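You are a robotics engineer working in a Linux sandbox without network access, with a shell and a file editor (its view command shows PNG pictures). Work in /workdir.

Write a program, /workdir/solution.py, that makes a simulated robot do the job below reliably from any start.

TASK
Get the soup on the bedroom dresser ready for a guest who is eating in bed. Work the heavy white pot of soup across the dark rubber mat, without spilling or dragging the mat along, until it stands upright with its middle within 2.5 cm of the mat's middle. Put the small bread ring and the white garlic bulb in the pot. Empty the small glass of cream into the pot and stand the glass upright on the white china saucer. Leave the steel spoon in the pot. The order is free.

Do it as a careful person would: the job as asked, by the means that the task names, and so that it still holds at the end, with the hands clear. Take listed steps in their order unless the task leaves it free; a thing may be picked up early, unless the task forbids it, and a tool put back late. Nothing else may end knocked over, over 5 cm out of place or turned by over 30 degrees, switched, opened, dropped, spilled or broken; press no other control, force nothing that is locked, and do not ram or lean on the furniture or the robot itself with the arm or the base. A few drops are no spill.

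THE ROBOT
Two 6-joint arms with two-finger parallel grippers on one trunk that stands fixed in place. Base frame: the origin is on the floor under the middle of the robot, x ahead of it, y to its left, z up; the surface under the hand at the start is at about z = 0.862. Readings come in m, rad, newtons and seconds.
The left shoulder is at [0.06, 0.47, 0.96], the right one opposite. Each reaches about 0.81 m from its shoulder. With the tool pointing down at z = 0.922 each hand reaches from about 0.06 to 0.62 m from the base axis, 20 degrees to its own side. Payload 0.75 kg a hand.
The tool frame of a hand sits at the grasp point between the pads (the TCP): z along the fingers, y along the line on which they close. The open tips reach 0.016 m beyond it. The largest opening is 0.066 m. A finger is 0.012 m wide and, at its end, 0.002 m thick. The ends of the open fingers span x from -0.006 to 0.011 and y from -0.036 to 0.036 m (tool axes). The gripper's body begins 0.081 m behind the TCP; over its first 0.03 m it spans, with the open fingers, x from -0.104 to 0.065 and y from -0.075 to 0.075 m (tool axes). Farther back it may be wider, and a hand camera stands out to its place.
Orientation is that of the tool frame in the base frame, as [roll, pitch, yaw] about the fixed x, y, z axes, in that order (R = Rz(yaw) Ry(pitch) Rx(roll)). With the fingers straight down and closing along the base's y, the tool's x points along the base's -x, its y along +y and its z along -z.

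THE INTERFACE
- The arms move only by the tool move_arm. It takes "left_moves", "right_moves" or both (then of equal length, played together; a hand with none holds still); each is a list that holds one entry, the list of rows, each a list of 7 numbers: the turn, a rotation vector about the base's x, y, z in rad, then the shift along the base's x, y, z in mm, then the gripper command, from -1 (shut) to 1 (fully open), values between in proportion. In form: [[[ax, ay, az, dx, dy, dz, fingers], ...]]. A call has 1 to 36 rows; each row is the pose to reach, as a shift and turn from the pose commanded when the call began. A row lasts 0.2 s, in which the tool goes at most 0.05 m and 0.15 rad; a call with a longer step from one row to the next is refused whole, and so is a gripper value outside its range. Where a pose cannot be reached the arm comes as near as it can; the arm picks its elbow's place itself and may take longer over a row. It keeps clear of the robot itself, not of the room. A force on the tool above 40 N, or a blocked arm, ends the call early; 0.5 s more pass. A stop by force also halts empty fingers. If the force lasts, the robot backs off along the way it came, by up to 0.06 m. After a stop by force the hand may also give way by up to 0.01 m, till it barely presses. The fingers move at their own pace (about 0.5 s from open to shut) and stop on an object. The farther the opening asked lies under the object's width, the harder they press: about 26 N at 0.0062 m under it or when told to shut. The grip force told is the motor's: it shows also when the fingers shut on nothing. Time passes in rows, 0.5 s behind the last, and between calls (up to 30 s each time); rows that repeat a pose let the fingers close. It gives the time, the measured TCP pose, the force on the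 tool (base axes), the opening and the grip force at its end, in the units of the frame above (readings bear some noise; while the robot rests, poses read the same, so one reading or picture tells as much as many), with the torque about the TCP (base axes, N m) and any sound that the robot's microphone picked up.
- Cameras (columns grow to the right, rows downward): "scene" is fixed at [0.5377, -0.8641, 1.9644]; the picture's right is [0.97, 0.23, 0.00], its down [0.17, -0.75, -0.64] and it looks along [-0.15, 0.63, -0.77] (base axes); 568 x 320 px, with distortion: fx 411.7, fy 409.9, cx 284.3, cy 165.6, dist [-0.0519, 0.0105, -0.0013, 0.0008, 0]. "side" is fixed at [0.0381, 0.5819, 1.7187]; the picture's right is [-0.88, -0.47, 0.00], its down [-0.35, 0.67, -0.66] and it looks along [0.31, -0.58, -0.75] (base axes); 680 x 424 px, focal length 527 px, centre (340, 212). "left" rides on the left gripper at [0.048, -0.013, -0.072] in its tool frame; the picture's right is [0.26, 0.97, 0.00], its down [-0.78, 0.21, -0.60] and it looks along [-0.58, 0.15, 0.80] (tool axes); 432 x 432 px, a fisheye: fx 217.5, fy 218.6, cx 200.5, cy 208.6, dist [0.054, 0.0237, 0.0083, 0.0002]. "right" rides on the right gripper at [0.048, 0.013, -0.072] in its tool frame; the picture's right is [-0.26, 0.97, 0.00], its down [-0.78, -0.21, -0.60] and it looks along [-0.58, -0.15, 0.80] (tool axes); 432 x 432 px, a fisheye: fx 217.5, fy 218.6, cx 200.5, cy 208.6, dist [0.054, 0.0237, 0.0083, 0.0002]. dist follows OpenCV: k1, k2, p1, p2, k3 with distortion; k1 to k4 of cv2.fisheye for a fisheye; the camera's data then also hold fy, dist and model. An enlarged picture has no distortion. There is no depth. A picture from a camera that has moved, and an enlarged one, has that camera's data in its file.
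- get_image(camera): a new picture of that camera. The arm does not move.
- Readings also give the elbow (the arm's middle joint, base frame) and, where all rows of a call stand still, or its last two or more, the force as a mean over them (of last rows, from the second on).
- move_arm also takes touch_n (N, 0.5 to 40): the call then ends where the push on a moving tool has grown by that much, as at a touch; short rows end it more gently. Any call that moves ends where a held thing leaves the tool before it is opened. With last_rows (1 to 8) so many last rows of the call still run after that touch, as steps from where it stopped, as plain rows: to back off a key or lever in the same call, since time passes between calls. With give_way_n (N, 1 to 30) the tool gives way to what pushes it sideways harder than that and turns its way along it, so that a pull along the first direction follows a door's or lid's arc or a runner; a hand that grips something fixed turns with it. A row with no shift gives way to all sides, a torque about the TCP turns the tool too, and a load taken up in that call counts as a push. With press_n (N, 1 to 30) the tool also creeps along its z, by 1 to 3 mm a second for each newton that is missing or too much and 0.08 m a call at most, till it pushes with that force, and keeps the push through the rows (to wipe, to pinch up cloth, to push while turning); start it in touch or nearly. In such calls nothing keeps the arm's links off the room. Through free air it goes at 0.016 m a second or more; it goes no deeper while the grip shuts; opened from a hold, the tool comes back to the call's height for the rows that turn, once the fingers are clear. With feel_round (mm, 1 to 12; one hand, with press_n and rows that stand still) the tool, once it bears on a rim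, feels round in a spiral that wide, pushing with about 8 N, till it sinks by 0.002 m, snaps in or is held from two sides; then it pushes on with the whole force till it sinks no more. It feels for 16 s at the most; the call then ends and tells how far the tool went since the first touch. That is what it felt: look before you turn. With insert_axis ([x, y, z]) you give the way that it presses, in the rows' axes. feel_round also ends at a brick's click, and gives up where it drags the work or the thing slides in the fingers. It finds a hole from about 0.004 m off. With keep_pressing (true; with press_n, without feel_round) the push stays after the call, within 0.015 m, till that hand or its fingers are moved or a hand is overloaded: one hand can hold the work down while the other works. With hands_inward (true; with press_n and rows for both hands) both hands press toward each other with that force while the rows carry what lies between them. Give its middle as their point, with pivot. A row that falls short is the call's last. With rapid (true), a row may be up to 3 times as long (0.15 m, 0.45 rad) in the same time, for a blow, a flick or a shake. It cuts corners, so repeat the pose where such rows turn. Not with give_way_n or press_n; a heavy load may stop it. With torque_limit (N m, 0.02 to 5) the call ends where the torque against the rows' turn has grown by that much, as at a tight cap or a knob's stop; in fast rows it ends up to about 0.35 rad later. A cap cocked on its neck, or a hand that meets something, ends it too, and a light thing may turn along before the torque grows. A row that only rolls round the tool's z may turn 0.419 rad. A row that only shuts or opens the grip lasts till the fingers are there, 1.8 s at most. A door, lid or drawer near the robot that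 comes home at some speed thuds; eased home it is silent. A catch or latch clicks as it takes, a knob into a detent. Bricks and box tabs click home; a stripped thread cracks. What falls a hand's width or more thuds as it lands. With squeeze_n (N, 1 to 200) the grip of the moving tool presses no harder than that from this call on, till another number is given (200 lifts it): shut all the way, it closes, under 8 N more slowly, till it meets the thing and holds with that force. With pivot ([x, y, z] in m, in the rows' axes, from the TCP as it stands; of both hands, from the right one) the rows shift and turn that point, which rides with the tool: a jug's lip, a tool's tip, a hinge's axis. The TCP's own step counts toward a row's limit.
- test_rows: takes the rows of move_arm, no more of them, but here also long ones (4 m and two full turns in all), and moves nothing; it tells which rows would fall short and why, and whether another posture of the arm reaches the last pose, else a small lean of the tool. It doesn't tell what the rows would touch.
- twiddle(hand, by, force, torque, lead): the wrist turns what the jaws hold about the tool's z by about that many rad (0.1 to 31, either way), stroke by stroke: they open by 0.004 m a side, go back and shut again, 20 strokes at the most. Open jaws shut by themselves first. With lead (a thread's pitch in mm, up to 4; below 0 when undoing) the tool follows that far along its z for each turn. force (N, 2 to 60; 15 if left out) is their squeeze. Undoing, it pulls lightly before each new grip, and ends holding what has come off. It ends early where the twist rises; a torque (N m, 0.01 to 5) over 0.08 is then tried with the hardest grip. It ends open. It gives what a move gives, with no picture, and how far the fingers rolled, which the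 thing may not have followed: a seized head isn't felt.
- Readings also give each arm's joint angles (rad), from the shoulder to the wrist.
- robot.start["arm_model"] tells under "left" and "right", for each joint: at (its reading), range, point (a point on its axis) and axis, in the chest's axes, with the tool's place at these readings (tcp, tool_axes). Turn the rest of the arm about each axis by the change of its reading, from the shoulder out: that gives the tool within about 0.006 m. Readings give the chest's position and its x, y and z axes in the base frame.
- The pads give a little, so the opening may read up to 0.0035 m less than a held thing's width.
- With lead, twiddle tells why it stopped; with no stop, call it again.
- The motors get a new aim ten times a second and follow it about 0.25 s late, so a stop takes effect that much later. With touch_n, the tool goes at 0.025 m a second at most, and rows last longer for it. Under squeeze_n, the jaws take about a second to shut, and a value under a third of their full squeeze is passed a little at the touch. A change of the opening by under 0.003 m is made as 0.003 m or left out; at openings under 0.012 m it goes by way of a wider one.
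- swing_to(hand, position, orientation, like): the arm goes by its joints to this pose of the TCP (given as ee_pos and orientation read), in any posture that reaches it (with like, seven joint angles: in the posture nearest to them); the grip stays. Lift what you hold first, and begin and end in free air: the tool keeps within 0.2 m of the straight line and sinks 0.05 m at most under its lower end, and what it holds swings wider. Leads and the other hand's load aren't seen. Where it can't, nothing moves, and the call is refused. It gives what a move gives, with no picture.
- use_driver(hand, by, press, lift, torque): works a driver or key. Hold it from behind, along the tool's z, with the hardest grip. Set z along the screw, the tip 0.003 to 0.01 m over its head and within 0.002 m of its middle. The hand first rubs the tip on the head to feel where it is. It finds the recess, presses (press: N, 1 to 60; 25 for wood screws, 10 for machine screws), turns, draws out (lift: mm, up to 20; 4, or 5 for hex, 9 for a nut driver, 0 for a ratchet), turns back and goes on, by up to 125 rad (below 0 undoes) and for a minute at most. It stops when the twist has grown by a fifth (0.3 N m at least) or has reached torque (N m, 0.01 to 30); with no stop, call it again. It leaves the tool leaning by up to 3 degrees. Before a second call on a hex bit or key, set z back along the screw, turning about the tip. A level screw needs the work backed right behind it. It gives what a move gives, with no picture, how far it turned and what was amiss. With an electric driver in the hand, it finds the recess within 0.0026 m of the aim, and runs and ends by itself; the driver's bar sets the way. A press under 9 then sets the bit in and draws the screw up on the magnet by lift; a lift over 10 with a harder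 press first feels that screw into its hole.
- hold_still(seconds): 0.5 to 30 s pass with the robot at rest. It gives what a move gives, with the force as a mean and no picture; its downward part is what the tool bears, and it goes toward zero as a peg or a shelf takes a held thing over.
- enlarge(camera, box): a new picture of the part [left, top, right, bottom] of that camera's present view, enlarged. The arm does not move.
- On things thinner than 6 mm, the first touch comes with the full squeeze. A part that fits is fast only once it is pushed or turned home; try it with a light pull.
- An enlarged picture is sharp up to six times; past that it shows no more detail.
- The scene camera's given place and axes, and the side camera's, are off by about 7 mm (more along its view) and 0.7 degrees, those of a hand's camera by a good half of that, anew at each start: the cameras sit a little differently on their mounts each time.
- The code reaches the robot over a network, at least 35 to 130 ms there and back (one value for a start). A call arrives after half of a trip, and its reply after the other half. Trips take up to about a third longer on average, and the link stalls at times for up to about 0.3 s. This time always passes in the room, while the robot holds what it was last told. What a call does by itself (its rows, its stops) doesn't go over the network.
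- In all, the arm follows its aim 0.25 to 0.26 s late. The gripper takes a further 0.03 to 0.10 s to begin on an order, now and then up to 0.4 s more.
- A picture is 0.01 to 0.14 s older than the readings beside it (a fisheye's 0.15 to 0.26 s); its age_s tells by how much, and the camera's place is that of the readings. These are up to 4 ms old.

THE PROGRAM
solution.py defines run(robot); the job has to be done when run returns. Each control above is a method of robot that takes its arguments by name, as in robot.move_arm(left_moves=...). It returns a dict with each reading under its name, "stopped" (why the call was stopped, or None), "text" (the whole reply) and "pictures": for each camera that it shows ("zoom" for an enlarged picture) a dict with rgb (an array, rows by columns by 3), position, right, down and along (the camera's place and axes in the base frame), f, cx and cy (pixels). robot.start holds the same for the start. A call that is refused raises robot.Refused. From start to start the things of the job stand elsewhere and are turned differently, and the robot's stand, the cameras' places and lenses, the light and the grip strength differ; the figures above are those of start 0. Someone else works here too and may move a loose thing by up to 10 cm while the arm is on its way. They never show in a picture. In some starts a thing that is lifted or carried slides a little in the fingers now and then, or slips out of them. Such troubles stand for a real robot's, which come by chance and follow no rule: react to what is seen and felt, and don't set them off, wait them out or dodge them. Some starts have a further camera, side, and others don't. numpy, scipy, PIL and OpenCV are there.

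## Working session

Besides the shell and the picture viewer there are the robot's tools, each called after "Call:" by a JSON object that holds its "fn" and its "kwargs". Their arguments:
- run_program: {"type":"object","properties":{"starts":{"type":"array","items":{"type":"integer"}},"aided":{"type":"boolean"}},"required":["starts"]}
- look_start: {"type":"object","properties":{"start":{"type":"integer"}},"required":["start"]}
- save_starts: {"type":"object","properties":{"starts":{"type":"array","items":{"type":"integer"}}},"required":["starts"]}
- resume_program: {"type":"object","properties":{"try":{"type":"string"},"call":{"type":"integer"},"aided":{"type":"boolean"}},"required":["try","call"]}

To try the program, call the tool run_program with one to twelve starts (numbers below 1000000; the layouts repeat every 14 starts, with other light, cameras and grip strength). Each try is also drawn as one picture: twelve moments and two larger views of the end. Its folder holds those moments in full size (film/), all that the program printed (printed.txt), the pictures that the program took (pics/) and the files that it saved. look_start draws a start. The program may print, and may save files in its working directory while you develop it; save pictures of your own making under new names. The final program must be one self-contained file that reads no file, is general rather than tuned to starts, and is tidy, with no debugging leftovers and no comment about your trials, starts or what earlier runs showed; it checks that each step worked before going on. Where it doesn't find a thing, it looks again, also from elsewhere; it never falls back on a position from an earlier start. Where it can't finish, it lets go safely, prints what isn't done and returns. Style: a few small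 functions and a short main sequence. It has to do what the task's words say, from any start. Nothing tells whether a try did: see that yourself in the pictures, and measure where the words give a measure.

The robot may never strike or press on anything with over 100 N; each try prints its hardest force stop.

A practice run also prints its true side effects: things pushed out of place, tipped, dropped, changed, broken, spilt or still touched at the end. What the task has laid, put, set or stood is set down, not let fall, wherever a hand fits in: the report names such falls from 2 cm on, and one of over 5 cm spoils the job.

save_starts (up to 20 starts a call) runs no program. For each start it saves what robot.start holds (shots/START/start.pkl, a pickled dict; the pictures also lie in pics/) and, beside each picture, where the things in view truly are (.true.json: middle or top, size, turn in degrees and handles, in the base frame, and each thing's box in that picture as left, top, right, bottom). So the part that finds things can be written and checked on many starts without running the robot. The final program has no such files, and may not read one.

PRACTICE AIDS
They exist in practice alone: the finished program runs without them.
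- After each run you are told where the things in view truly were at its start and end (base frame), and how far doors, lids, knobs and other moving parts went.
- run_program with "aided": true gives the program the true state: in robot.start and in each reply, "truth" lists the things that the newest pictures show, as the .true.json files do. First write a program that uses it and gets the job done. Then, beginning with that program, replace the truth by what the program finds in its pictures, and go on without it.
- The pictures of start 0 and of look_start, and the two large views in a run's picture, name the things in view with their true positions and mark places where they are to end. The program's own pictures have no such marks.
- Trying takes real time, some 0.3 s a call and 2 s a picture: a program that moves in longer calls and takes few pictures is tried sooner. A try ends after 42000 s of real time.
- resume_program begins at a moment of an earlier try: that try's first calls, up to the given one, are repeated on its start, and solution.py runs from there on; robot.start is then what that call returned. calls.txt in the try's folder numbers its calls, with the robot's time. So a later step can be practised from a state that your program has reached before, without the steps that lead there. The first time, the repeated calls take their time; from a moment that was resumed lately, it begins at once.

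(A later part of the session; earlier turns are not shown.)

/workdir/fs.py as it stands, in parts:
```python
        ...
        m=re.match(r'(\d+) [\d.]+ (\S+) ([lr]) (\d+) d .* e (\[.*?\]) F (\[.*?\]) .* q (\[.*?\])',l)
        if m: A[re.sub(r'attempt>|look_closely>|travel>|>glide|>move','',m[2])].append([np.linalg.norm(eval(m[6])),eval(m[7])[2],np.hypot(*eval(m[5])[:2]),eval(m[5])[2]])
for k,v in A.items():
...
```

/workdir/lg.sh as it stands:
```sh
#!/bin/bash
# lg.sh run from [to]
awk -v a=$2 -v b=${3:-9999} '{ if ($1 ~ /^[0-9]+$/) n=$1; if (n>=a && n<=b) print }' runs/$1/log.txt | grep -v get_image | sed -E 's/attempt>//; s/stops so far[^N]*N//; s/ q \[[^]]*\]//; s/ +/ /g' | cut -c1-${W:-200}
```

```bash
cd /workdir; grep -n 'add_spoon' runs/046_start42/log.txt | head -1 | cut -c1-40; W=215 ./lg.sh 046_start42 300 400 | grep -v 'touch_down r 1' | sed -E 's/the force on the tool passed its limit/FORCE/; s/add_spoon>//; s/look_closely>//' | cut -c1-190
```

```text
353:303 438.2 add_spoon>take_spoon>open 
300 433.6 add_garlic>add_food>shows_in_soup>look_at_pot>travel>lift r 4 d [2.1, 2.2, 34.8] tip [ 0.4257 -0.0413 1.0383] e [3, 2, 21] F [-21.5, -21.7, -14.2] o 0.0556 0.0
301 437.0 add_garlic>add_food>shows_in_soup>look_at_pot>travel r 14 d [-43.3, -32.3, 24.1] tip [ 0.3925 -0.0714 1.0439] e [8, 0, -2] F [12.9, 18.7, 5.9] o 0.0556 0.1
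# locate pot 1.00 [ 0.4211 -0.0456] 0.0 err [-1. 5.] z 0.908 yaw 1.0 tilt 0
#!! PRINT patch 0.008 0.45
303 438.2 take_spoon>open r 1 d [0.0, 0.0, 0.0] tip [ 0.3925 -0.0715 1.0438] e [0, 0, 0] F [12.6, 18.5, 6.6] o 0.0658 0.1
304 441.0 take_spoon>travel r 11 d [164.0, -104.0, -36.5] tip [ 0.5492 -0.1799 1.0209] e [-3, -1, 4] F [-21.6, -16.1, -9.3] o 0.0658 0.0
305 443.2 take_spoon>travel>settle r 8 d [-2.7, -2.6, -82.5] tip [ 0.5471 -0.1845 0.945 ] e [-4, -5, -2] F [3.5, 3.0, 7.7] o 0.0658 0.1
306 444.6 take_spoon>travel>settle r 4 d [-0.3, 2.1, -26.3] tip [ 0.5483 -0.1833 0.9193] e [-4, -4, -8] F [4.1, 2.8, 6.9] o 0.0658 0.1
# locate spoon 0.80 [ 0.6413 -0.1868] -0.3 err [-2. 0.] z 0.866 yaw -90.0 tilt 0
308 447.6 take_spoon>open r 1 d [0.0, 0.0, 0.0] tip [ 0.5478 -0.1828 0.9173] e [0, 1, -2] F [-3.7, -3.4, 3.7] o 0.0322 0.1
309 449.0 take_spoon>touch_down>settle r 4 d [-12.2, -7.4, -29.2] tip [ 0.5337 -0.1888 0.8912] e [-8, -3, -6] F [2.7, 5.2, 6.8] o 0.029 0.1
310 450.2 take_spoon>touch_down>settle r 3 d [7.6, 2.6, 5.8] tip [ 0.5383 -0.1882 0.891 ] e [-3, -2, -6] F [-18.9, -12.9, -2.2] o 0.029 0.0
311 451.4 take_spoon>touch_down>settle r 3 d [3.7, 2.4, 13.9] tip [ 0.5417 -0.1854 0.8961] e [0, 1, -1] F [-13.0, -9.8, -4.6] o 0.029 0.0
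312 452.8 take_spoon>touch_down r 4 d [-6.6, -5.2, -37.3] tip [ 0.5378 -0.1892 0.8731] e [-3, -3, -5] F [3.5, 3.4, 7.5] o 0.029 0.1
317 457.4 take_spoon>grasp>shut r 3 d [0.0, 0.0, 0.0] tip [ 0.5363 -0.1879 0.8653] e [-1, 3, 0] F [3.2, 4.6, 9.9] o 0.0084 33.3
318 459.2 take_spoon>grasp>lift r 6 d [3.3, 2.3, 50.6] tip [ 0.5337 -0.1929 0.878 ] e [-3, -5, -17] F [-1.7, 0.3, -9.6] o 0.0084 33.5
319 461.2 take_spoon>grasp>lift r 5 d [0.0, 0.0, 17.3] tip [ 0.5352 -0.1911 0.8956] e [1, 2, 0] F [10.7, 8.4, 3.4] o 0.0 26.2 stopped in row 5 (right hand): the held thing left the tool; the
#!! PRINT add_spoon: the right hand was stopped in row 5 (right hand): the held thing left the tool; the commanded pose is now the measured one
320 462.2 let_go>open r 1 d [0.0, 0.0, 0.0] tip [ 0.5337 -0.1925 0.8952] e [-1, -1, 0] F [-11.0, -7.7, -4.4] o 0.036 0.1
321 465.1 let_go>lift r 12 d [2.0, 1.4, 125.1] tip [ 0.5382 -0.187 1.0221] e [5, 6, 0] F [-20.8, -14.6, -11.2] o 0.036 0.0
322 466.1 take_spoon>open r 1 d [0.0, 0.0, 0.0] tip [ 0.5377 -0.1869 1.0249] e [0, 0, 3] F [-11.0, -7.7, -3.9] o 0.0661 0.0
323 470.0 take_spoon>sightings>travel r 16 d [-267.7, 17.0, 146.3] tip [ 0.2758 -0.163 1.1612] e [6, 7, 1] F [1.9, -0.3, -9.4] o 0.0661 0.0
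# locate spoon 0.89 [ 0.6428 -0.1911] -0.7 err [4. 4.] z 0.866 yaw -91.0 tilt 0
325 475.0 take_spoon>travel r 16 d [272.0, -23.4, -153.5] tip [ 0.5415 -0.1939 1.0186] e [-1, -4, 2] F [-19.2, -12.8, -7.7] o 0.0661 0.1
326 477.2 take_spoon>travel>settle r 8 d [-3.9, -0.4, -80.2] tip [ 0.5404 -0.197 0.9443] e [-2, -6, -3] F [4.5, 1.8, 7.6] o 0.0661 0.1
327 478.6 take_spoon>travel>settle r 4 d [-2.0, 3.9, -24.3] tip [ 0.5385 -0.1938 0.9193] e [-4, -4, -8] F [-1.3, -1.7, 4.8] o 0.0661 0.1
# locate spoon 0.80 [ 0.635 -0.195] -1.3 err [-3. 0.] z 0.866 yaw -91.0 tilt 0
329 480.6 take_spoon>open r 1 d [0.0, 0.0, 0.0] tip [ 0.5386 -0.1938 0.9176] e [0, 0, -2] F [-8.0, -5.2, 1.8] o 0.0301 0.2
330 481.9 take_spoon>touch_down>settle r 4 d [-7.7, -1.7, -29.4] tip [ 0.5298 -0.1922 0.8918] e [-5, 0, -5] F [3.8, 3.7, 5.8] o 0.0301 0.2
331 483.1 take_spoon>touch_down>settle r 3 d [7.6, 1.2, 9.8] tip [ 0.5328 -0.1936 0.8932] e [-2, -1, -4] F [-16.4, -11.9, -2.8] o 0.0301 0.0
332 484.6 take_spoon>touch_down r 4 d [-4.0, -3.4, -24.6] tip [ 0.5322 -0.1949 0.8769] e [-3, -2, -1] F [4.0, 2.6, 6.5] o 0.0301 0.1
338 489.9 take_spoon>grasp>shut r 3 d [0.0, 0.0, 0.0] tip [ 0.5311 -0.1949 0.8693] e [0, 2, 0] F [5.8, 4.9, 11.6] o 0.0084 33.3
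339 491.7 take_spoon>grasp>lift r 6 d [5.6, 3.9, 54.0] tip [ 0.5305 -0.197 0.8837] e [-1, -2, -16] F [-1.1, 0.0, -10.2] o 0.0084 33.5
340 493.1 take_spoon>grasp>lift r 4 d [0.0, 0.0, 15.5] tip [ 0.5318 -0.1963 0.9002] e [1, 1, 1] F [-0.6, -1.5, -11.2] o 0.0084 33.3
342 495.8 look_at_pot>travel>lift r 8 d [1.9, 1.3, 114.8] tip [ 0.5374 -0.1901 1.003 ] e [6, 6, -14] F [13.5, 11.3, 6.9] o 0.0 25.0 stopped in row 6 (right hand): the held thing left the too
#!! PRINT add_spoon: the right hand was stopped in row 6 (right hand): the held thing left the tool; the commanded pose is now the measured one
343 496.7 let_go>open r 1 d [0.0, 0.0, 0.0] tip [ 0.536 -0.191 1.0024] e [-1, -1, -1] F [-2.3, -0.9, -1.3] o 0.036 0.1
344 498.2 let_go>lift r 4 d [2.6, 1.8, 14.8] tip [ 0.5384 -0.1899 1.0242] e [2, 1, 2] F [-22.1, -16.0, -10.6] o 0.036 0.0
345 499.2 take_spoon>open r 1 d [0.0, 0.0, 0.0] tip [ 0.5381 -0.1893 1.0242] e [0, 1, 0] F [-6.8, -5.6, -1.3] o 0.0661 0.0
346 503.0 take_spoon>sightings>travel r 16 d [-270.3, 14.1, 148.1] tip [ 0.2735 -0.1679 1.1601] e [4, 2, 0] F [1.5, 0.3, -9.9] o 0.0661 0.1
# locate spoon 0.89 [ 0.6117 -0.1922] -1.3 err [-2. 4.] z 0.866 yaw -92.0 tilt 0
348 507.9 take_spoon>travel r 16 d [262.5, -19.6, -153.8] tip [ 0.5277 -0.193 1.0188] e [-4, -3, 2] F [-22.9, -15.1, -10.7] o 0.0661 0.0
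349 510.1 take_spoon>travel>settle r 8 d [-1.7, -1.2, -79.9] tip [ 0.5281 -0.1958 0.9447] e [-3, -5, -2] F [1.3, 2.0, 5.8] o 0.0661 0.1
350 511.5 take_spoon>travel>settle r 4 d [-0.5, 2.7, -24.0] tip [ 0.5279 -0.1943 0.9214] e [-4, -4, -6] F [3.9, 2.9, 6.4] o 0.0661 0.0
# locate spoon 0.89 [ 0.6128 -0.1956] -2.0 err [-1. 1.] z 0.866 yaw -92.0 tilt 0
352 513.4 take_spoon>open r 1 d [0.0, 0.0, 0.0] tip [ 0.5276 -0.1946 0.9201] e [0, 0, -1] F [5.7, 3.2, 6.4] o 0.0301 0.1
353 514.8 take_spoon>touch_down>settle r 4 d [-10.2, -1.5, -28.6] tip [ 0.5189 -0.1964 0.8906] e [-4, -4, -6] F [6.0, 3.2, 7.0] o 0.0301 0.0
354 516.0 take_spoon>touch_down>settle r 3 d [6.7, 6.0, 15.0] tip [ 0.5211 -0.1939 0.8925] e [-2, -1, -5] F [-11.8, -9.0, -3.5] o 0.0301 0.0
355 517.4 take_spoon>touch_down r 4 d [-5.9, -3.8, -33.1] tip [ 0.5192 -0.1944 0.8749] e [-4, -2, -3] F [4.1, 2.5, 7.2] o 0.0301 0.1
360 522.0 take_spoon>grasp>shut r 3 d [0.0, 0.0, 0.0] tip [ 0.5173 -0.191 0.8683] e [-1, 4, 0] F [6.7, 6.9, 12.6] o 0.0077 33.2
361 523.7 take_spoon>grasp>lift r 6 d [4.5, 3.1, 51.8] tip [ 0.5147 -0.195 0.8818] e [-3, -4, -16] F [-2.0, -0.9, -10.8] o 0.0077 33.5
362 525.3 take_spoon>grasp>lift r 5 d [0.0, 0.0, 16.5] tip [ 0.5153 -0.1944 0.8991] e [1, 1, 1] F [-1.4, -1.1, -10.2] o 0.0077 32.7
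364 527.7 look_at_pot>travel>lift r 8 d [1.7, 1.2, 110.0] tip [ 0.5211 -0.1894 1.0317] e [6, 5, 15] F [-21.1, -15.2, -11.7] o 0.0077 33.1
365 530.5 look_at_pot>travel r 11 d [-103.3, 68.6, 16.9] tip [ 0.4279 -0.1169 1.0357] e [10, 4, -10] F [15.6, 16.8, 4.0] o 0.0077 33.3
# locate pot 1.00 [ 0.4222 -0.0467] 0.0 err [-1. 6.] z 0.908 yaw 0.0 tilt 0
367 533.2 settle r 9 d [-67.0, 32.2, -45.9] tip [ 0.3516 -0.092 1.0055] e [-5, -2, 8] F [-10.3, -17.4, -8.6] o 0.0077 32.6
368 535.0 settle r 4 d [-11.2, 8.2, -17.3] tip [ 0.34 -0.0839 0.9884] e [0, 0, 0] F [-8.8, -16.2, -6.7] o 0.0077 32.9
369 536.6 settle r 5 d [9.0, 4.7, -10.6] tip [ 0.3449 -0.0782 0.9804] e [-3, 2, 3] F [-14.1, -18.7, -8.1] o 0.0077 33.2
370 538.3 settle r 5 d [15.6, 3.5, -15.2] tip [ 0.3578 -0.0752 0.9666] e [-3, 0, 1] F [-19.0, -23.3, -8.9] o 0.0077 32.9
371 539.7 settle r 4 d [12.3, 4.9, -14.1] tip [ 0.3688 -0.0715 0.9551] e [-1, -1, 3] F [-23.3, -27.5, -9.4] o 0.0077 32.9
373 540.8 release>open r 1 d [0.0, 0.0, 0.0] tip [ 0.3693 -0.0718 0.9553] e [0, 0, 0] F [-23.2, -27.0, -9.1] o 0.0248 0.0
374 542.2 lift r 11 d [-36.1, -41.8, 75.3] tip [ 0.3653 -0.0772 0.9571] e [30, 34, -65] F [-22.5, -27.6, -9.8] o 0.0248 0.1 stopped in row 4 (right hand): FORCE at 40 N (th
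375 543.6 lift r 10 d [-32.0, -36.2, 69.3] tip [ 0.3635 -0.0787 0.9591] e [28, 33, -63] F [-22.0, -26.5, -10.0] o 0.0248 0.0 stopped in row 4 (right hand): FORCE at 40 N (t
376 545.1 lift r 10 d [-30.2, -34.7, 67.3] tip [ 0.3606 -0.0819 0.9614] e [25, 29, -61] F [-22.5, -26.6, -8.9] o 0.0248 0.0 stopped in row 5 (right hand): FORCE at 40 N (th
#!! PRINT add_spoon: the right hand was stopped in row 5 (right hand): FORCE at 40 N (the readings are from after the stop); the commanded pose is now the measured one
377 546.1 let_go>open r 1 d [0.0, 0.0, 0.0] tip [ 0.3606 -0.0815 0.9612] e [0, 0, 0] F [-6.4, -8.5, -1.0] o 0.0357 0.0 
378 548.3 let_go>lift r 8 d [-30.7, -35.5, 65.0] tip [ 0.3331 -0.1129 1.0101] e [1, 2, -12] F [21.1, 24.9, 5.8] o 0.0357 0.0 
379 549.5 let_go>lift r 3 d [-4.2, -4.9, 11.9] tip [ 0.3289 -0.1177 1.0218] e [0, 0, 0] F [17.0, 19.6, 4.0] o 0.0357 0.1 
380 550.5 take_spoon>open r 1 d [0.0, 0.0, 0.0] tip [ 0.3282 -0.1188 1.0242] e [-1, -1, 2] F [22.4, 26.6, 9.8] o 0.0658 0.1 
381 553.6 take_spoon>sightings>travel r 13 d [-58.9, -52.8, 137.3] tip [ 0.2799 -0.1643 1.1597] e [10, 6, 0] F [7.2, 15.7, 13.6] o 0.0658 0.0 
# locate spoon 0.57 [ 0.53 -0.2317] -90.3 err [ 58. -189.] z 0.917 yaw -74.0 tilt 32
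383 557.3 take_spoon>sightings>travel r 10 d [145.3, 40.4, -66.3] tip [ 0.4237 -0.1297 1.1004] e [4, 0, 0] F [-9.2, -8.8, -3.2] o 0.0658 0.1 
# locate spoon 0.67 [ 0.4706 -0.2417] 89.7 err [ -1. -199.] z 0.917 yaw -74.0 tilt 32
385 562.8 take_spoon>travel r 19 d [46.3, -212.0, -83.4] tip [ 0.4624 -0.3286 1.0295] e [-8, 13, 13] F [-17.4, 0.1, -7.6] o 0.0658 0.2 
386 565.0 take_spoon>travel>settle r 8 d [-0.8, -10.9, -89.5] tip [ 0.4654 -0.343 0.9448] e [-3, -4, -2] F [3.3, -2.4, 7.3] o 0.0658 0.0 
387 566.4 take_spoon>travel>settle r 4 d [1.0, 1.1, -21.0] tip [ 0.4662 -0.3423 0.922 ] e [-4, -1, -5] F [4.1, -0.9, 6.2] o 0.0658 0.1 
# locate spoon 0.76 [ 0.4361 -0.2411] -179.3 err [ -36. -198.] z 0.917 yaw -74.0 tilt 32
#!! PRINT add_spoon: the right hand has no reach or no room there
389 568.3 let_go>open r 1 d [0.0, 0.0, 0.0] tip [ 0.4662 -0.3423 0.922 ] e [0, 0, 0] F [3.4, 0.1, 7.8] o 0.0658 0.0 
390 570.9 let_go>lift r 10 d [1.0, 0.1, 115.2] tip [ 0.4656 -0.3416 1.0156] e [-1, 1, -6] F [-0.7, 0.1, -9.1] o 0.0658 0.2 
391 571.7 take_spoon>open r 1 d [0.0, 0.0, 0.0] tip [ 0.4655 -0.3416 1.0156] e [0, 0, 0] F [-0.7, 1.9, -10.0] o 0.0658 0.2 
#!! PRINT add_spoon: the right hand has no reach or no room there
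392 572.6 let_go>open r 1 d [0.0, 0.0, 0.0] tip [ 0.4656 -0.3416 1.0156] e [0, 0, 0] F [0.0, 0.3, -9.0] o 0.0658 0.0 
393 573.4 take_spoon>open r 1 d [0.0, 0.0, 0.0] tip [ 0.4656 -0.3416 1.0156] e [0, 0, 0] F [-0.2, 0.7, -10.0] o 0.0658 0.0 
#!! PRINT add_spoon: the right hand has no reach or no room there
394 574.2 let_go>open r 1 d [0.0, 0.0, 0.0] tip [ 0.4656 -0.3416 1.0156] e [0, 0, 0] F [0.0, 0.6, -9.9] o 0.0658 0.2 
395 575.0 let_go>open r 1 d [0.0, 0.0, 0.0] tip [ 0.4656 -0.3416 1.0156] e [0, 0, 0] F [-1.1, 1.6, -9.9] o 0.0658 0.1 
#!! PRINT Not done: add spoon
396 579.4 centre_pot>pot_is_centred>seek>sightings>travel r 19 d [1.6, 0.5, -13.5] tip [ 0.4625 -0.3483 1.0113] e [-3, -7, -4] F [-15.3, -6.4, -7.7] o 0.0658 0.1 
397 583.1 centre_pot>pot_is_centred>seek>sightings>travel r 16 d [-188.9, 186.5, 145.1] tip [ 0.2816 -0.165 1.1538] e [12, 5, -6] F [-4.8, -14.7, -13.8] o 0.0658 0.0 
# locate pot 0.96 [ 0.4222 -0.0478] 0.0 err [-1. 5.] z 0.908 yaw 0.0 tilt 0
# locate mat 1.00 [ 0.4183 -0.05 ] -0.7 err [-3. 4.] z 0.864 yaw -91.0 tilt 0
400 587.5 park>travel r 11 d [-31.6, -185.0, 6.2] tip [ 0.2449 -0.341 1.165 ] e [-5, 9, 5] F [9.5, 8.6, 10.3] o 0.0658 0.1 
```

View /workdir/runs/046_start42/film.png

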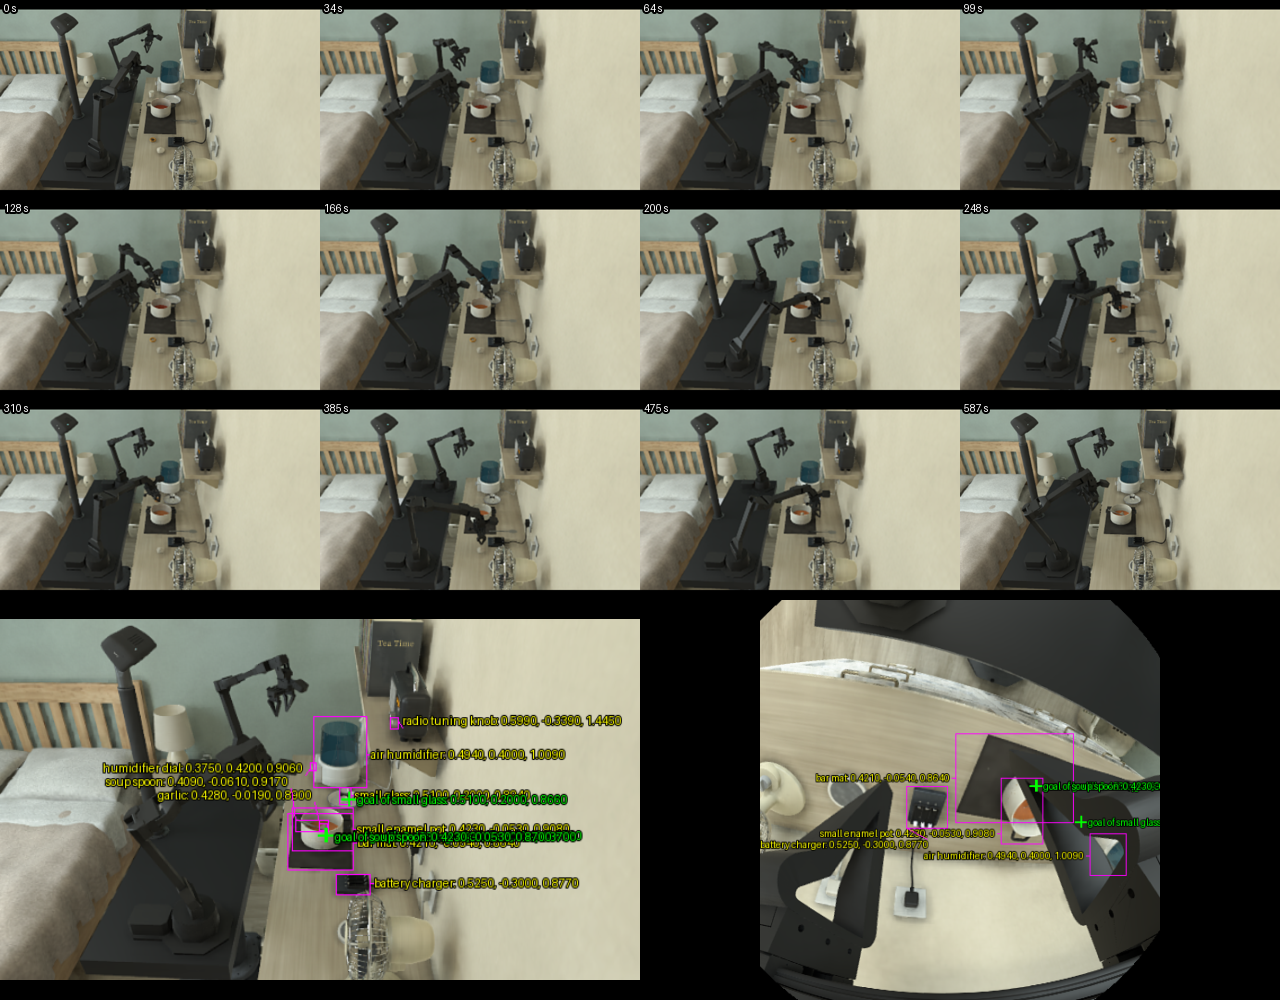

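```bash
cd /workdir && cat build.sh && wc -l src/*.py && cat src/a_core.py src/c_plan.py
```

```text
#!/bin/bash
# usage: build.sh [main.py]  -> dev build ; build.sh final
cd /workdir
if [ "$1" = final ]; then cat src/[a-y]_*.py > solution.py; else cat src/[a-y]_*.py $1 src/z_dev.py > solution.py; fi
cat src/[a-y]_*.py > lib.py
python3 -c "import solution"
  357 src/a_core.py
  233 src/b_find.py
   99 src/c_plan.py
  122 src/d_setup.py
  261 src/e_steps.py
   34 src/f_main.py
   75 src/z_dev.py
 1181 total
"""Get the soup ready: cream, pot to the mat's middle, bread ring, garlic and spoon.

Each hand first calibrates its joints and its camera on the mat's edges. Everything is then
found with the hand cameras, looked at again just before it is touched, and checked afterwards.
Lengths are in metres and, unless a name says otherwise, angles are in degrees.
"""
import collections
import copy
import itertools

import cv2
import numpy as np
from scipy import ndimage
from scipy.optimize import least_squares
from scipy.spatial.transform import Rotation

TOP, FRONT_EDGE, BACK_EDGE = 0.862, 0.265, 0.735
MAT_HALF, MAT_TOP = np.array([0.11, 0.165]), TOP + 0.004
POT_RADIUS, POT_FLOOR, POT_RIM, SOUP_LEVEL = 0.073, TOP + 0.008, TOP + 0.089, TOP + 0.028
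GLASS_RADIUS, GLASS_HEIGHT = 0.023, 0.055
SAUCER_RADIUS, SAUCER_FLOOR, SAUCER_RIM = 0.07, TOP + 0.004, TOP + 0.018
TANK_RADIUS, TANK_TOP = 0.079, TOP + 0.245
SPOON_LENGTH = 0.191

FULL_OPENING = 0.066
FINGERTIP = np.array([0.0025, 0.0, 0.016])
WRIST_TO_TIP, UPPER_ARM, FOREARM = 0.216, 0.306, 0.300
UP = np.array([0.0, 0.0, 1.0])


class Trouble(Exception):
    """A step cannot be finished."""


# ---------------------------------------------------------------- geometry

def turn(axis, degrees):
    return Rotation.from_euler(axis, degrees, degrees=True).as_matrix()


def pointing(heading=0.0, lean=0.0, spin=0.0):
    """Tool axes: fingers down, leant forward along the heading, then spun about themselves."""
    return turn("z", heading) @ turn("y", -lean) @ turn("z", spin) @ np.diag([-1.0, 1.0, -1.0])


def frame(place, axes):
    pose = np.eye(4)
    pose[:3, :3], pose[:3, 3] = axes, place
    return pose


def hinge(point, rotation_vector):
    axes = Rotation.from_rotvec(rotation_vector).as_matrix()
    return frame(point - axes @ point, axes)


def apply(pose, points):
    return np.asarray(points) @ pose[:3, :3].T + pose[:3, 3]


def at_height(xy, z):
    xy = np.asarray(xy, float)[..., :2]
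    return np.concatenate([xy, np.full(xy.shape[:-1] + (1,), z)], -1)


def towards(heading):
    angle = np.radians(heading)
    return np.stack([np.cos(angle), np.sin(angle), np.zeros_like(angle)], -1)


def heading_of(vector):
    return np.degrees(np.arctan2(vector[1], vector[0]))


def apart(a, b):
    """Level distance."""
    return np.linalg.norm(np.asarray(a)[..., :2] - np.asarray(b)[..., :2], axis=-1)


def unit(vector):
    return vector / np.linalg.norm(vector, axis=-1, keepdims=True)


def ramp(values, low, high):
    return np.clip((values - low) / (high - low), 0, 1)


def circle(radius, count=24):
    return radius * towards(np.arange(count) * 360.0 / count)


def grid(middle, half, step, z):
    half = np.broadcast_to(half, 2)
    xs, ys = (middle[i] + np.arange(-half[i], half[i] + step / 2, step) for i in (0, 1))
    return at_height(np.stack(np.meshgrid(xs, ys, indexing="ij"), -1), z).reshape(-1, 3)


def blend(start, end, share):
    swing = Rotation.from_matrix(end[:3, :3] @ start[:3, :3].T).as_rotvec()
    return frame(start[:3, 3] + share * (end[:3, 3] - start[:3, 3]),
                 Rotation.from_rotvec(share * swing).as_matrix() @ start[:3, :3])


def eased(count):
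    return (1 - np.cos(np.linspace(0, np.pi, count + 1)[1:])) / 2


def raised(pose, height):
    return frame(pose[:3, 3] + height * UP, pose[:3, :3])


def gap(a, b):
    """Distance and angle between two poses."""
    return (np.linalg.norm(a[:3, 3] - b[:3, 3]),
            np.degrees(Rotation.from_matrix(a[:3, :3] @ b[:3, :3].T).magnitude()))


# ---------------------------------------------------------------- pictures

class View:
    """A hand camera's picture with its pose and fisheye lens. Parts that are hidden read as NaN."""

    def __init__(self, picture):
        self.log_colour = np.log(cv2.GaussianBlur(picture["rgb"].astype(np.float32), (0, 0), 0.7) + 8)
        self.glare = ramp(np.exp(self.log_colour.max(-1)) - 8, 235, 250)
        axes = np.transpose([picture["right"], picture["down"], picture["along"]])
        self.pose = frame(picture["position"], axes)
        self.focal = np.array([picture["f"], picture["fy"]])
        self.centre = np.array([picture["cx"], picture["cy"]]) - 0.5
        self.fisheye = picture["dist"]

    @property
    def eye(self):
        return self.pose[:3, 3]

    @property
    def light(self):
        return self.log_colour.mean(-1)

    @property
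    def tint(self):
        return self.log_colour[..., 2] - self.log_colour[..., 0]

    def project(self, points):
        local = (np.asarray(points) - self.eye) @ self.pose[:3, :3]
        off_axis = np.linalg.norm(local[..., :2], axis=-1, keepdims=True) + 1e-9
        angle = np.arctan2(off_axis, local[..., 2:])
        bent = angle * np.polyval([*self.fisheye[::-1], 1.0], angle ** 2)
        return local[..., :2] * bent / off_axis * self.focal + self.centre

    def sample(self, layer, points):
        return read_pixels(layer, self.project(points))

    def colours(self, points):
        return np.stack([self.sample(self.log_colour[..., i], points) for i in range(3)], -1)

    def without(self, corners, margin=1):
        """This view with the convex thing that has these corners blanked out."""
        hull = cv2.convexHull(np.clip(self.project(corners), -5000, 5000).astype(np.int32))
        mask = cv2.fillConvexPoly(np.zeros(self.log_colour.shape[:2], np.uint8), hull, 1)
        cv2.polylines(mask, [hull], True, 1, 2 * margin)
        view = copy.copy(self)
        view.log_colour = np.where(mask[..., None] > 0, np.nan, self.log_colour)
        return view


def read_pixels(layer, pixels):
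    pixels = np.nan_to_num(pixels, nan=-9.0)
    return ndimage.map_coordinates(layer, [pixels[..., 1], pixels[..., 0]], order=1, cval=np.nan)


def finger_corners(side, opening):
    """Corners of one finger, from the middle between the fingertips, in tool axes."""
    sections = [(0.0, 0.007, 0.0, 0.003), (-0.036, 0.018, 0.002, 0.017),
                (-0.071, 0.029, 0.005, 0.027), (-0.097, 0.022, 0.006, 0.027)]
    return np.array([[x, side * (opening / 2 + y), z]
                     for z, half, inner, outer in sections for x in (-half, half) for y in (inner, outer)])


# ---------------------------------------------------------------- the hands

class Hand:
    """One arm. Its pose is that of the point between the fingertips, corrected by the calibration."""

    def __init__(self, robot, name, readings, known):
        self.robot, self.name, self.readings, self.known = robot, name, readings, known
        self.model = robot.start["arm_model"][name]
        self.chest = np.array(robot.start["chest position"])
        self.shoulder = self.chest + self.model["point"][1]
        self.side = np.sign(self.shoulder[1])
        self.errors, self.wood, self.mat = np.zeros(12), np.zeros(3), None
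        self.play, self.lead = np.zeros(2), np.zeros(2)
        self.fingers, self.load, self.view = 1.0, None, None

    def read(self, what):
        return np.array(self.readings[f"{self.name}_{what}"])

    def chain(self, angles):
        pose = np.eye(4)
        for point, axis, angle in zip(self.model["point"], self.model["axis"], angles - self.model["at"]):
            pose = pose @ hinge(self.chest + point, np.multiply(axis, angle))
        return pose

    def correction(self, angles, errors):
        """What takes the hand from where it is read to where it is, given the joints' errors."""
        return self.chain(angles + np.insert(errors[:6], 2, 0.0)) @ np.linalg.inv(self.chain(angles))

    def read_pose(self):
        axes = Rotation.from_euler("xyz", self.read("orientation")).as_matrix()
        return frame(self.read("ee_pos") + axes @ FINGERTIP, axes)

    @property
    def pose(self):
        return self.correction(self.read("joint angles"), self.errors) @ self.read_pose()

    @property
    def place(self):
        return self.pose[:3, 3]

    def heading_to(self, place):
        return heading_of(np.asarray(place)[:2] - self.shoulder[:2])

    def arm(self, pose):
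        """Where the elbow and the wrist are at this pose."""
        wrist = apply(pose, [0, 0, -WRIST_TO_TIP])
        span = min(np.linalg.norm(wrist - self.shoulder), UPPER_ARM + FOREARM)
        out = unit(wrist - self.shoulder)
        along = (UPPER_ARM ** 2 - FOREARM ** 2 + span ** 2) / (2 * span)
        above = np.sqrt(max(UPPER_ARM ** 2 - along ** 2, 0.0))
        return self.shoulder + along * out + above * unit(UP - out * out[2]), wrist

    def bends(self, pose):
        """How far the shoulder and the elbow are bent at this pose, in radians."""
        elbow, wrist = self.arm(pose)
        out = towards(self.heading_to(wrist))
        upper, fore = (np.arctan2(link @ out, link[2]) for link in (elbow - self.shoulder, wrist - elbow))
        return np.array([upper, fore - upper])

    def led(self, pose, lead):
        """The pose with the shoulder and the elbow bent further by this lead."""
        elbow, wrist = self.arm(pose)
        axis = towards(self.heading_to(wrist) + 90)
        return hinge(self.shoulder, axis * lead[0]) @ hinge(elbow, axis * lead[1]) @ pose

    def move(self, poses, gain=3, **options):
        """One call, a row to each pose. The command leads the joints by what their friction takes."""
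        now, lead, rows = self.pose, self.lead, []
        bends = [self.bends(pose) for pose in [now, *poses]]
        for pose, change in zip(poses, np.diff(bends, axis=0)):
            lead = np.clip(lead + np.clip(gain * change, -0.01, 0.01), -self.play, self.play)
            aim = self.led(pose, lead - self.lead)
            rows.append([*Rotation.from_matrix(aim[:3, :3] @ now[:3, :3].T).as_rotvec(),
                         *(1000 * (aim[:3, 3] - now[:3, 3])), self.fingers])
        self.readings.update(self.robot.move_arm(**{f"{self.name}_moves": [np.array(rows).tolist()]}, **options))
        lead = np.zeros(2) if self.readings["stopped"] else lead + bends[-1] - self.bends(self.pose)
        self.lead = np.clip(lead, -self.play, self.play)
        return self.readings["stopped"]

    def follow(self, poses, **options):
        """Pass through these poses. A stretched arm reads its friction as a large force, so it may go on twice."""
        for _ in range(3):
            stopped = self.move(poses, **options)
            if not stopped:
                return
            if "force" not in stopped or self.bends(self.pose)[1] > 0.8:
                break
            poses = poses[np.argmin([np.dot(gap(self.pose, pose), (1, 0.003)) for pose in poses]):]
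        raise Trouble(f"the {self.name} hand was {stopped}")

    def go(self, goal, speed=0.11):
        """Move straight and smoothly to a pose."""
        start = self.pose
        distance, angle = gap(start, goal)
        poses = [blend(start, goal, share) for share in eased(int(max(distance / speed, angle / 22) / 0.2) + 3)]
        for first in range(0, len(poses), 36):
            self.follow(poses[first:first + 36])

    def measure_play(self, swing=0.07):
        """Bend the shoulder and the elbow there and back: the way back falls short by twice their play."""
        for sign in (1, -1):
            goal = self.led(self.pose, [sign * swing, -sign * swing])
            self.go(goal)
        self.play = np.clip((self.bends(self.pose) - self.bends(goal)) * [0.45, -0.45], 0, 0.03)
        self.lead = self.play * [-1, 1]

    def settle(self, goal, within=0.003):
        """Move to a pose in ever smaller steps, since the soft joints trail and overshoot."""
        for _ in range(5):
            distance, angle = gap(self.pose, goal)
            if apart(self.place, goal[:3, 3]) < within and distance < 1.5 * within and angle < 0.8 + 400 * within:
                break
            self.go(blend(self.pose, goal, 1 - 0.02 / distance if distance > 0.035 else 1), 0.07)

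    def touch_down(self, goal):
        """Sink in small steps on a surface that is expected at this pose, till it lightly bears the hand."""
        self.settle(raised(goal, 0.03), 0.004)
        self.go(raised(goal, 0.011), 0.05)
        short, firm = 0.0, np.clip(self.read("wrist_force")[2], 7, 11) + 6
        while short < 0.005 and self.read("wrist_force")[2] < firm:
            if self.place[2] < goal[2, 3] - 0.02:
                raise Trouble(f"nothing bears the {self.name} hand")
            aim = raised(self.pose, -0.002)
            self.follow([aim], gain=1)
            behind = self.place[2] - aim[2, 3]
            short = short + behind if behind > 0.001 else 0.0

    def skim(self, goal):
        """Feel for the surface, then come down again till the fingertips barely reach it and can still shut.

        Only the shoulder lowers the hand and only the wrist steers it, so that no other joint's play comes in."""
        self.touch_down(goal)
        low = self.place[2] + 0.0015
        for height in (0.018, 0.009):
            self.go(raised(goal, height), 0.05)
        for _ in range(25):
            if self.place[2] > low:
                pose, miss = self.pose, at_height(goal[:3, 3] - self.place, 0)
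                steering = hinge(self.arm(pose)[1], 0.6 * np.cross(pose[:3, 2], miss) / WRIST_TO_TIP)
                self.follow([self.led(steering @ pose, [0.003, 0.0])], gain=0)

    def open(self, width=FULL_OPENING):
        self.fingers, self.load = min(1.0, 2 * width / FULL_OPENING - 1), None
        self.follow([self.pose])

    def shut(self, force=200):
        """Shut the fingers and tell how far apart they stay."""
        self.fingers = -1.0
        self.follow([self.pose] * 3, squeeze_n=force)
        return float(self.read("opening"))

    def snap(self):
        """An uncorrected picture, with the readings that belong to it."""
        view = View(self.robot.get_image(camera=self.name)["pictures"][self.name])
        view.angles, view.hand_pose = self.read("joint angles"), self.read_pose()
        view.opening = float(self.read("opening"))
        return view

    def corrected(self, raw, errors):
        mount = frame(errors[9:], Rotation.from_rotvec(errors[6:9]).as_matrix())
        correction = self.correction(raw.angles, errors)
        view = copy.copy(raw)
        view.pose, view.hand_pose = correction @ raw.pose @ mount, correction @ raw.hand_pose
        return view

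    def look(self, raw=None):
        """A picture in its true pose, its colours told against the wood nearby, the fingers blanked out."""
        view = self.corrected(raw or self.snap(), self.errors)
        view.log_colour = view.log_colour - self.wood
        for side in (-1, 1):
            view = view.without(apply(view.hand_pose, finger_corners(side, view.opening)), 3)
        near = grid([0.5, view.eye[1]], [0.21, 0.25], 0.01, TOP)
        wood = near[np.abs(view.sample(view.tint, near) + 0.04) < 0.08]
        if len(wood) > 100:
            view.log_colour -= np.median(view.colours(wood), 0)
        return view


# ---------------------------------------------------------------- choosing poses

# Drums that cover each thing: how far ahead of its place, radius, height.
BULK = {MAT: [], POT: [(0, POT_RADIUS, 0.089), (-0.088, 0.03, 0.072), (0.088, 0.03, 0.072)],
        TANK: [(0, TANK_RADIUS, TANK_TOP - TOP), (0, 0.094, 0.1), (-0.06, 0.068, 0.085), (0.095, 0.02, 0.295)],
        SAUCER: [(0, SAUCER_RADIUS, 0.018)], GLASS: [(0, GLASS_RADIUS, GLASS_HEIGHT + 0.004)],
        GARLIC: [(0, 0.024, 0.044)], RING: [(0, 0.023, 0.011)], SPOON: [(0, 0.03, 0.008)]}


def twist(hand, pose):
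    """About how far the wrist is rolled at this pose."""
    return (heading_of(pose[:3, 1]) - hand.heading_to(hand.arm(pose)[1]) + 90) % 360 - 180


def reach_left(hand, pose):
    """How far the arm is from being stretched; below zero too if the wrist is straight or near its stops."""
    elbow, wrist = hand.arm(pose)
    bend = np.degrees(np.arccos(unit(wrist - elbow) @ pose[:3, 2]))
    spare_angle = min(bend - 10, 118 - bend, 150 - abs(twist(hand, pose)))
    return min(0.592 - np.linalg.norm(wrist - hand.shoulder), spare_angle / 500)


def body_spheres(hand, pose, opening):
    """Middles and radii of spheres that cover the fingers, the gripper with its cameras, and the forearm."""
    rail = list(itertools.product((-0.022, 0.024), np.linspace(-0.075, 0.075, 5), (-0.097, -0.127)))
    bracket = list(itertools.product((-0.11, -0.06), (-0.025, 0.025), (-0.118, -0.16)))
    corners = np.vstack([finger_corners(-1, opening), finger_corners(1, opening), rail, bracket])
    camera = apply(pose, [[0.052, -hand.side * 0.013, -0.093]])
    elbow, wrist = hand.arm(pose)
    links = np.vstack([np.linspace(apply(pose, [0, 0, -0.14]), wrist, 4), np.linspace(wrist, elbow, 12)])
    radii = np.r_[np.zeros(len(corners)), 0.014, np.full(len(links), 0.035)]
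    return np.vstack([apply(pose, corners), camera, links]), radii


def room_left(hand, pose, obstacles, opening):
    """The least distance from the hand and forearm to upright drums (x, y, radius, top)."""
    points, radii = body_spheres(hand, pose, opening)
    beside, above = apart(points[:, None], obstacles) - obstacles[:, 2], points[:, 2:] - obstacles[:, 3]
    outside = np.hypot(np.maximum(beside, 0), np.maximum(above, 0))
    return np.min(outside + np.minimum(np.maximum(beside, above), 0) - radii[:, None], initial=1.0)


def drums_of(kind, pose):
    return [[*apply(pose, [ahead, 0, 0])[:2], radius, TOP + height] for ahead, radius, height in BULK[kind]]


def obstacles_but(hand, *kinds):
    drums = [row for kind, pose in hand.known.items() if kind not in kinds for row in drums_of(kind, pose)]
    return np.reshape(drums, (-1, 4))


def without_things(view, known, kinds):
    for kind in set(kinds) & set(known):
        for x, y, radius, top in drums_of(kind, known[kind]):
            view = view.without(drum([x, y], radius + 0.003, TOP, top))
    return view


def clutter_round(hand, kind):
    """Low drums wherever the last picture shows neither wood nor the mat near a thing."""
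    view = without_things(hand.view, hand.known, hand.known)
    points = grid(hand.known[kind][:3, 3], 0.07, 0.007, TOP)
    covered = (view.sample(view.tint, points) > 0.13) | (view.sample(view.light, points) < -0.8)
    off_mat = np.any(np.abs(apply(np.linalg.inv(hand.known[MAT]), points)[:, :2]) > MAT_HALF + 0.015, 1)
    return np.reshape([[x, y, 0.003, TOP + 0.03] for x, y, _ in points[covered & off_mat]], (-1, 4))


def choose(hand, poses, obstacles, opening=FULL_OPENING):
    """The first of these poses with ample reach and room, else the one with the most."""
    margins = [min(reach_left(hand, raised(pose, 0.02)), room_left(hand, pose, obstacles, opening), 0.017)
               for pose in poses]
    if max(margins) < -0.004:
        raise Trouble(f"the {hand.name} hand has no reach or no room there")
    return poses[int(np.argmax(margins))]


def within_reach(hand, pose):
    """The pose, drawn in towards the shoulder if the arm would be overstretched."""
    out = apply(pose, [0, 0, -WRIST_TO_TIP]) - hand.shoulder
    excess = max(0.0, np.linalg.norm(out[:2]) - np.sqrt(0.576 ** 2 - out[2] ** 2))
    return frame(pose[:3, 3] - excess * unit(at_height(out, 0)), pose[:3, :3])


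def lift(hand, z, speed=0.11):
    for _ in range(3):
        if hand.place[2] < z - 0.01:
            hand.go(within_reach(hand, raised(hand.pose, z - hand.place[2])), speed)


def travel(hand, goal, z=TOP + 0.155, speed=0.11):
    """Go to a pose over the top of what stands on the dresser."""
    if apart(hand.place, within_reach(hand, goal)[:3, 3]) > 0.02 or gap(hand.pose, goal)[1] > 10:
        lift(hand, z, speed)
        if abs(twist(hand, goal) - twist(hand, hand.pose)) > 120:
            hand.go(within_reach(hand, frame(hand.place, pointing(hand.heading_to(hand.place), 15))), speed)
        hand.go(within_reach(hand, raised(goal, max(0.0, z - goal[2, 3]))), speed)
    hand.settle(within_reach(hand, goal), 0.02 if goal[2, 3] > z else 0.008)
```

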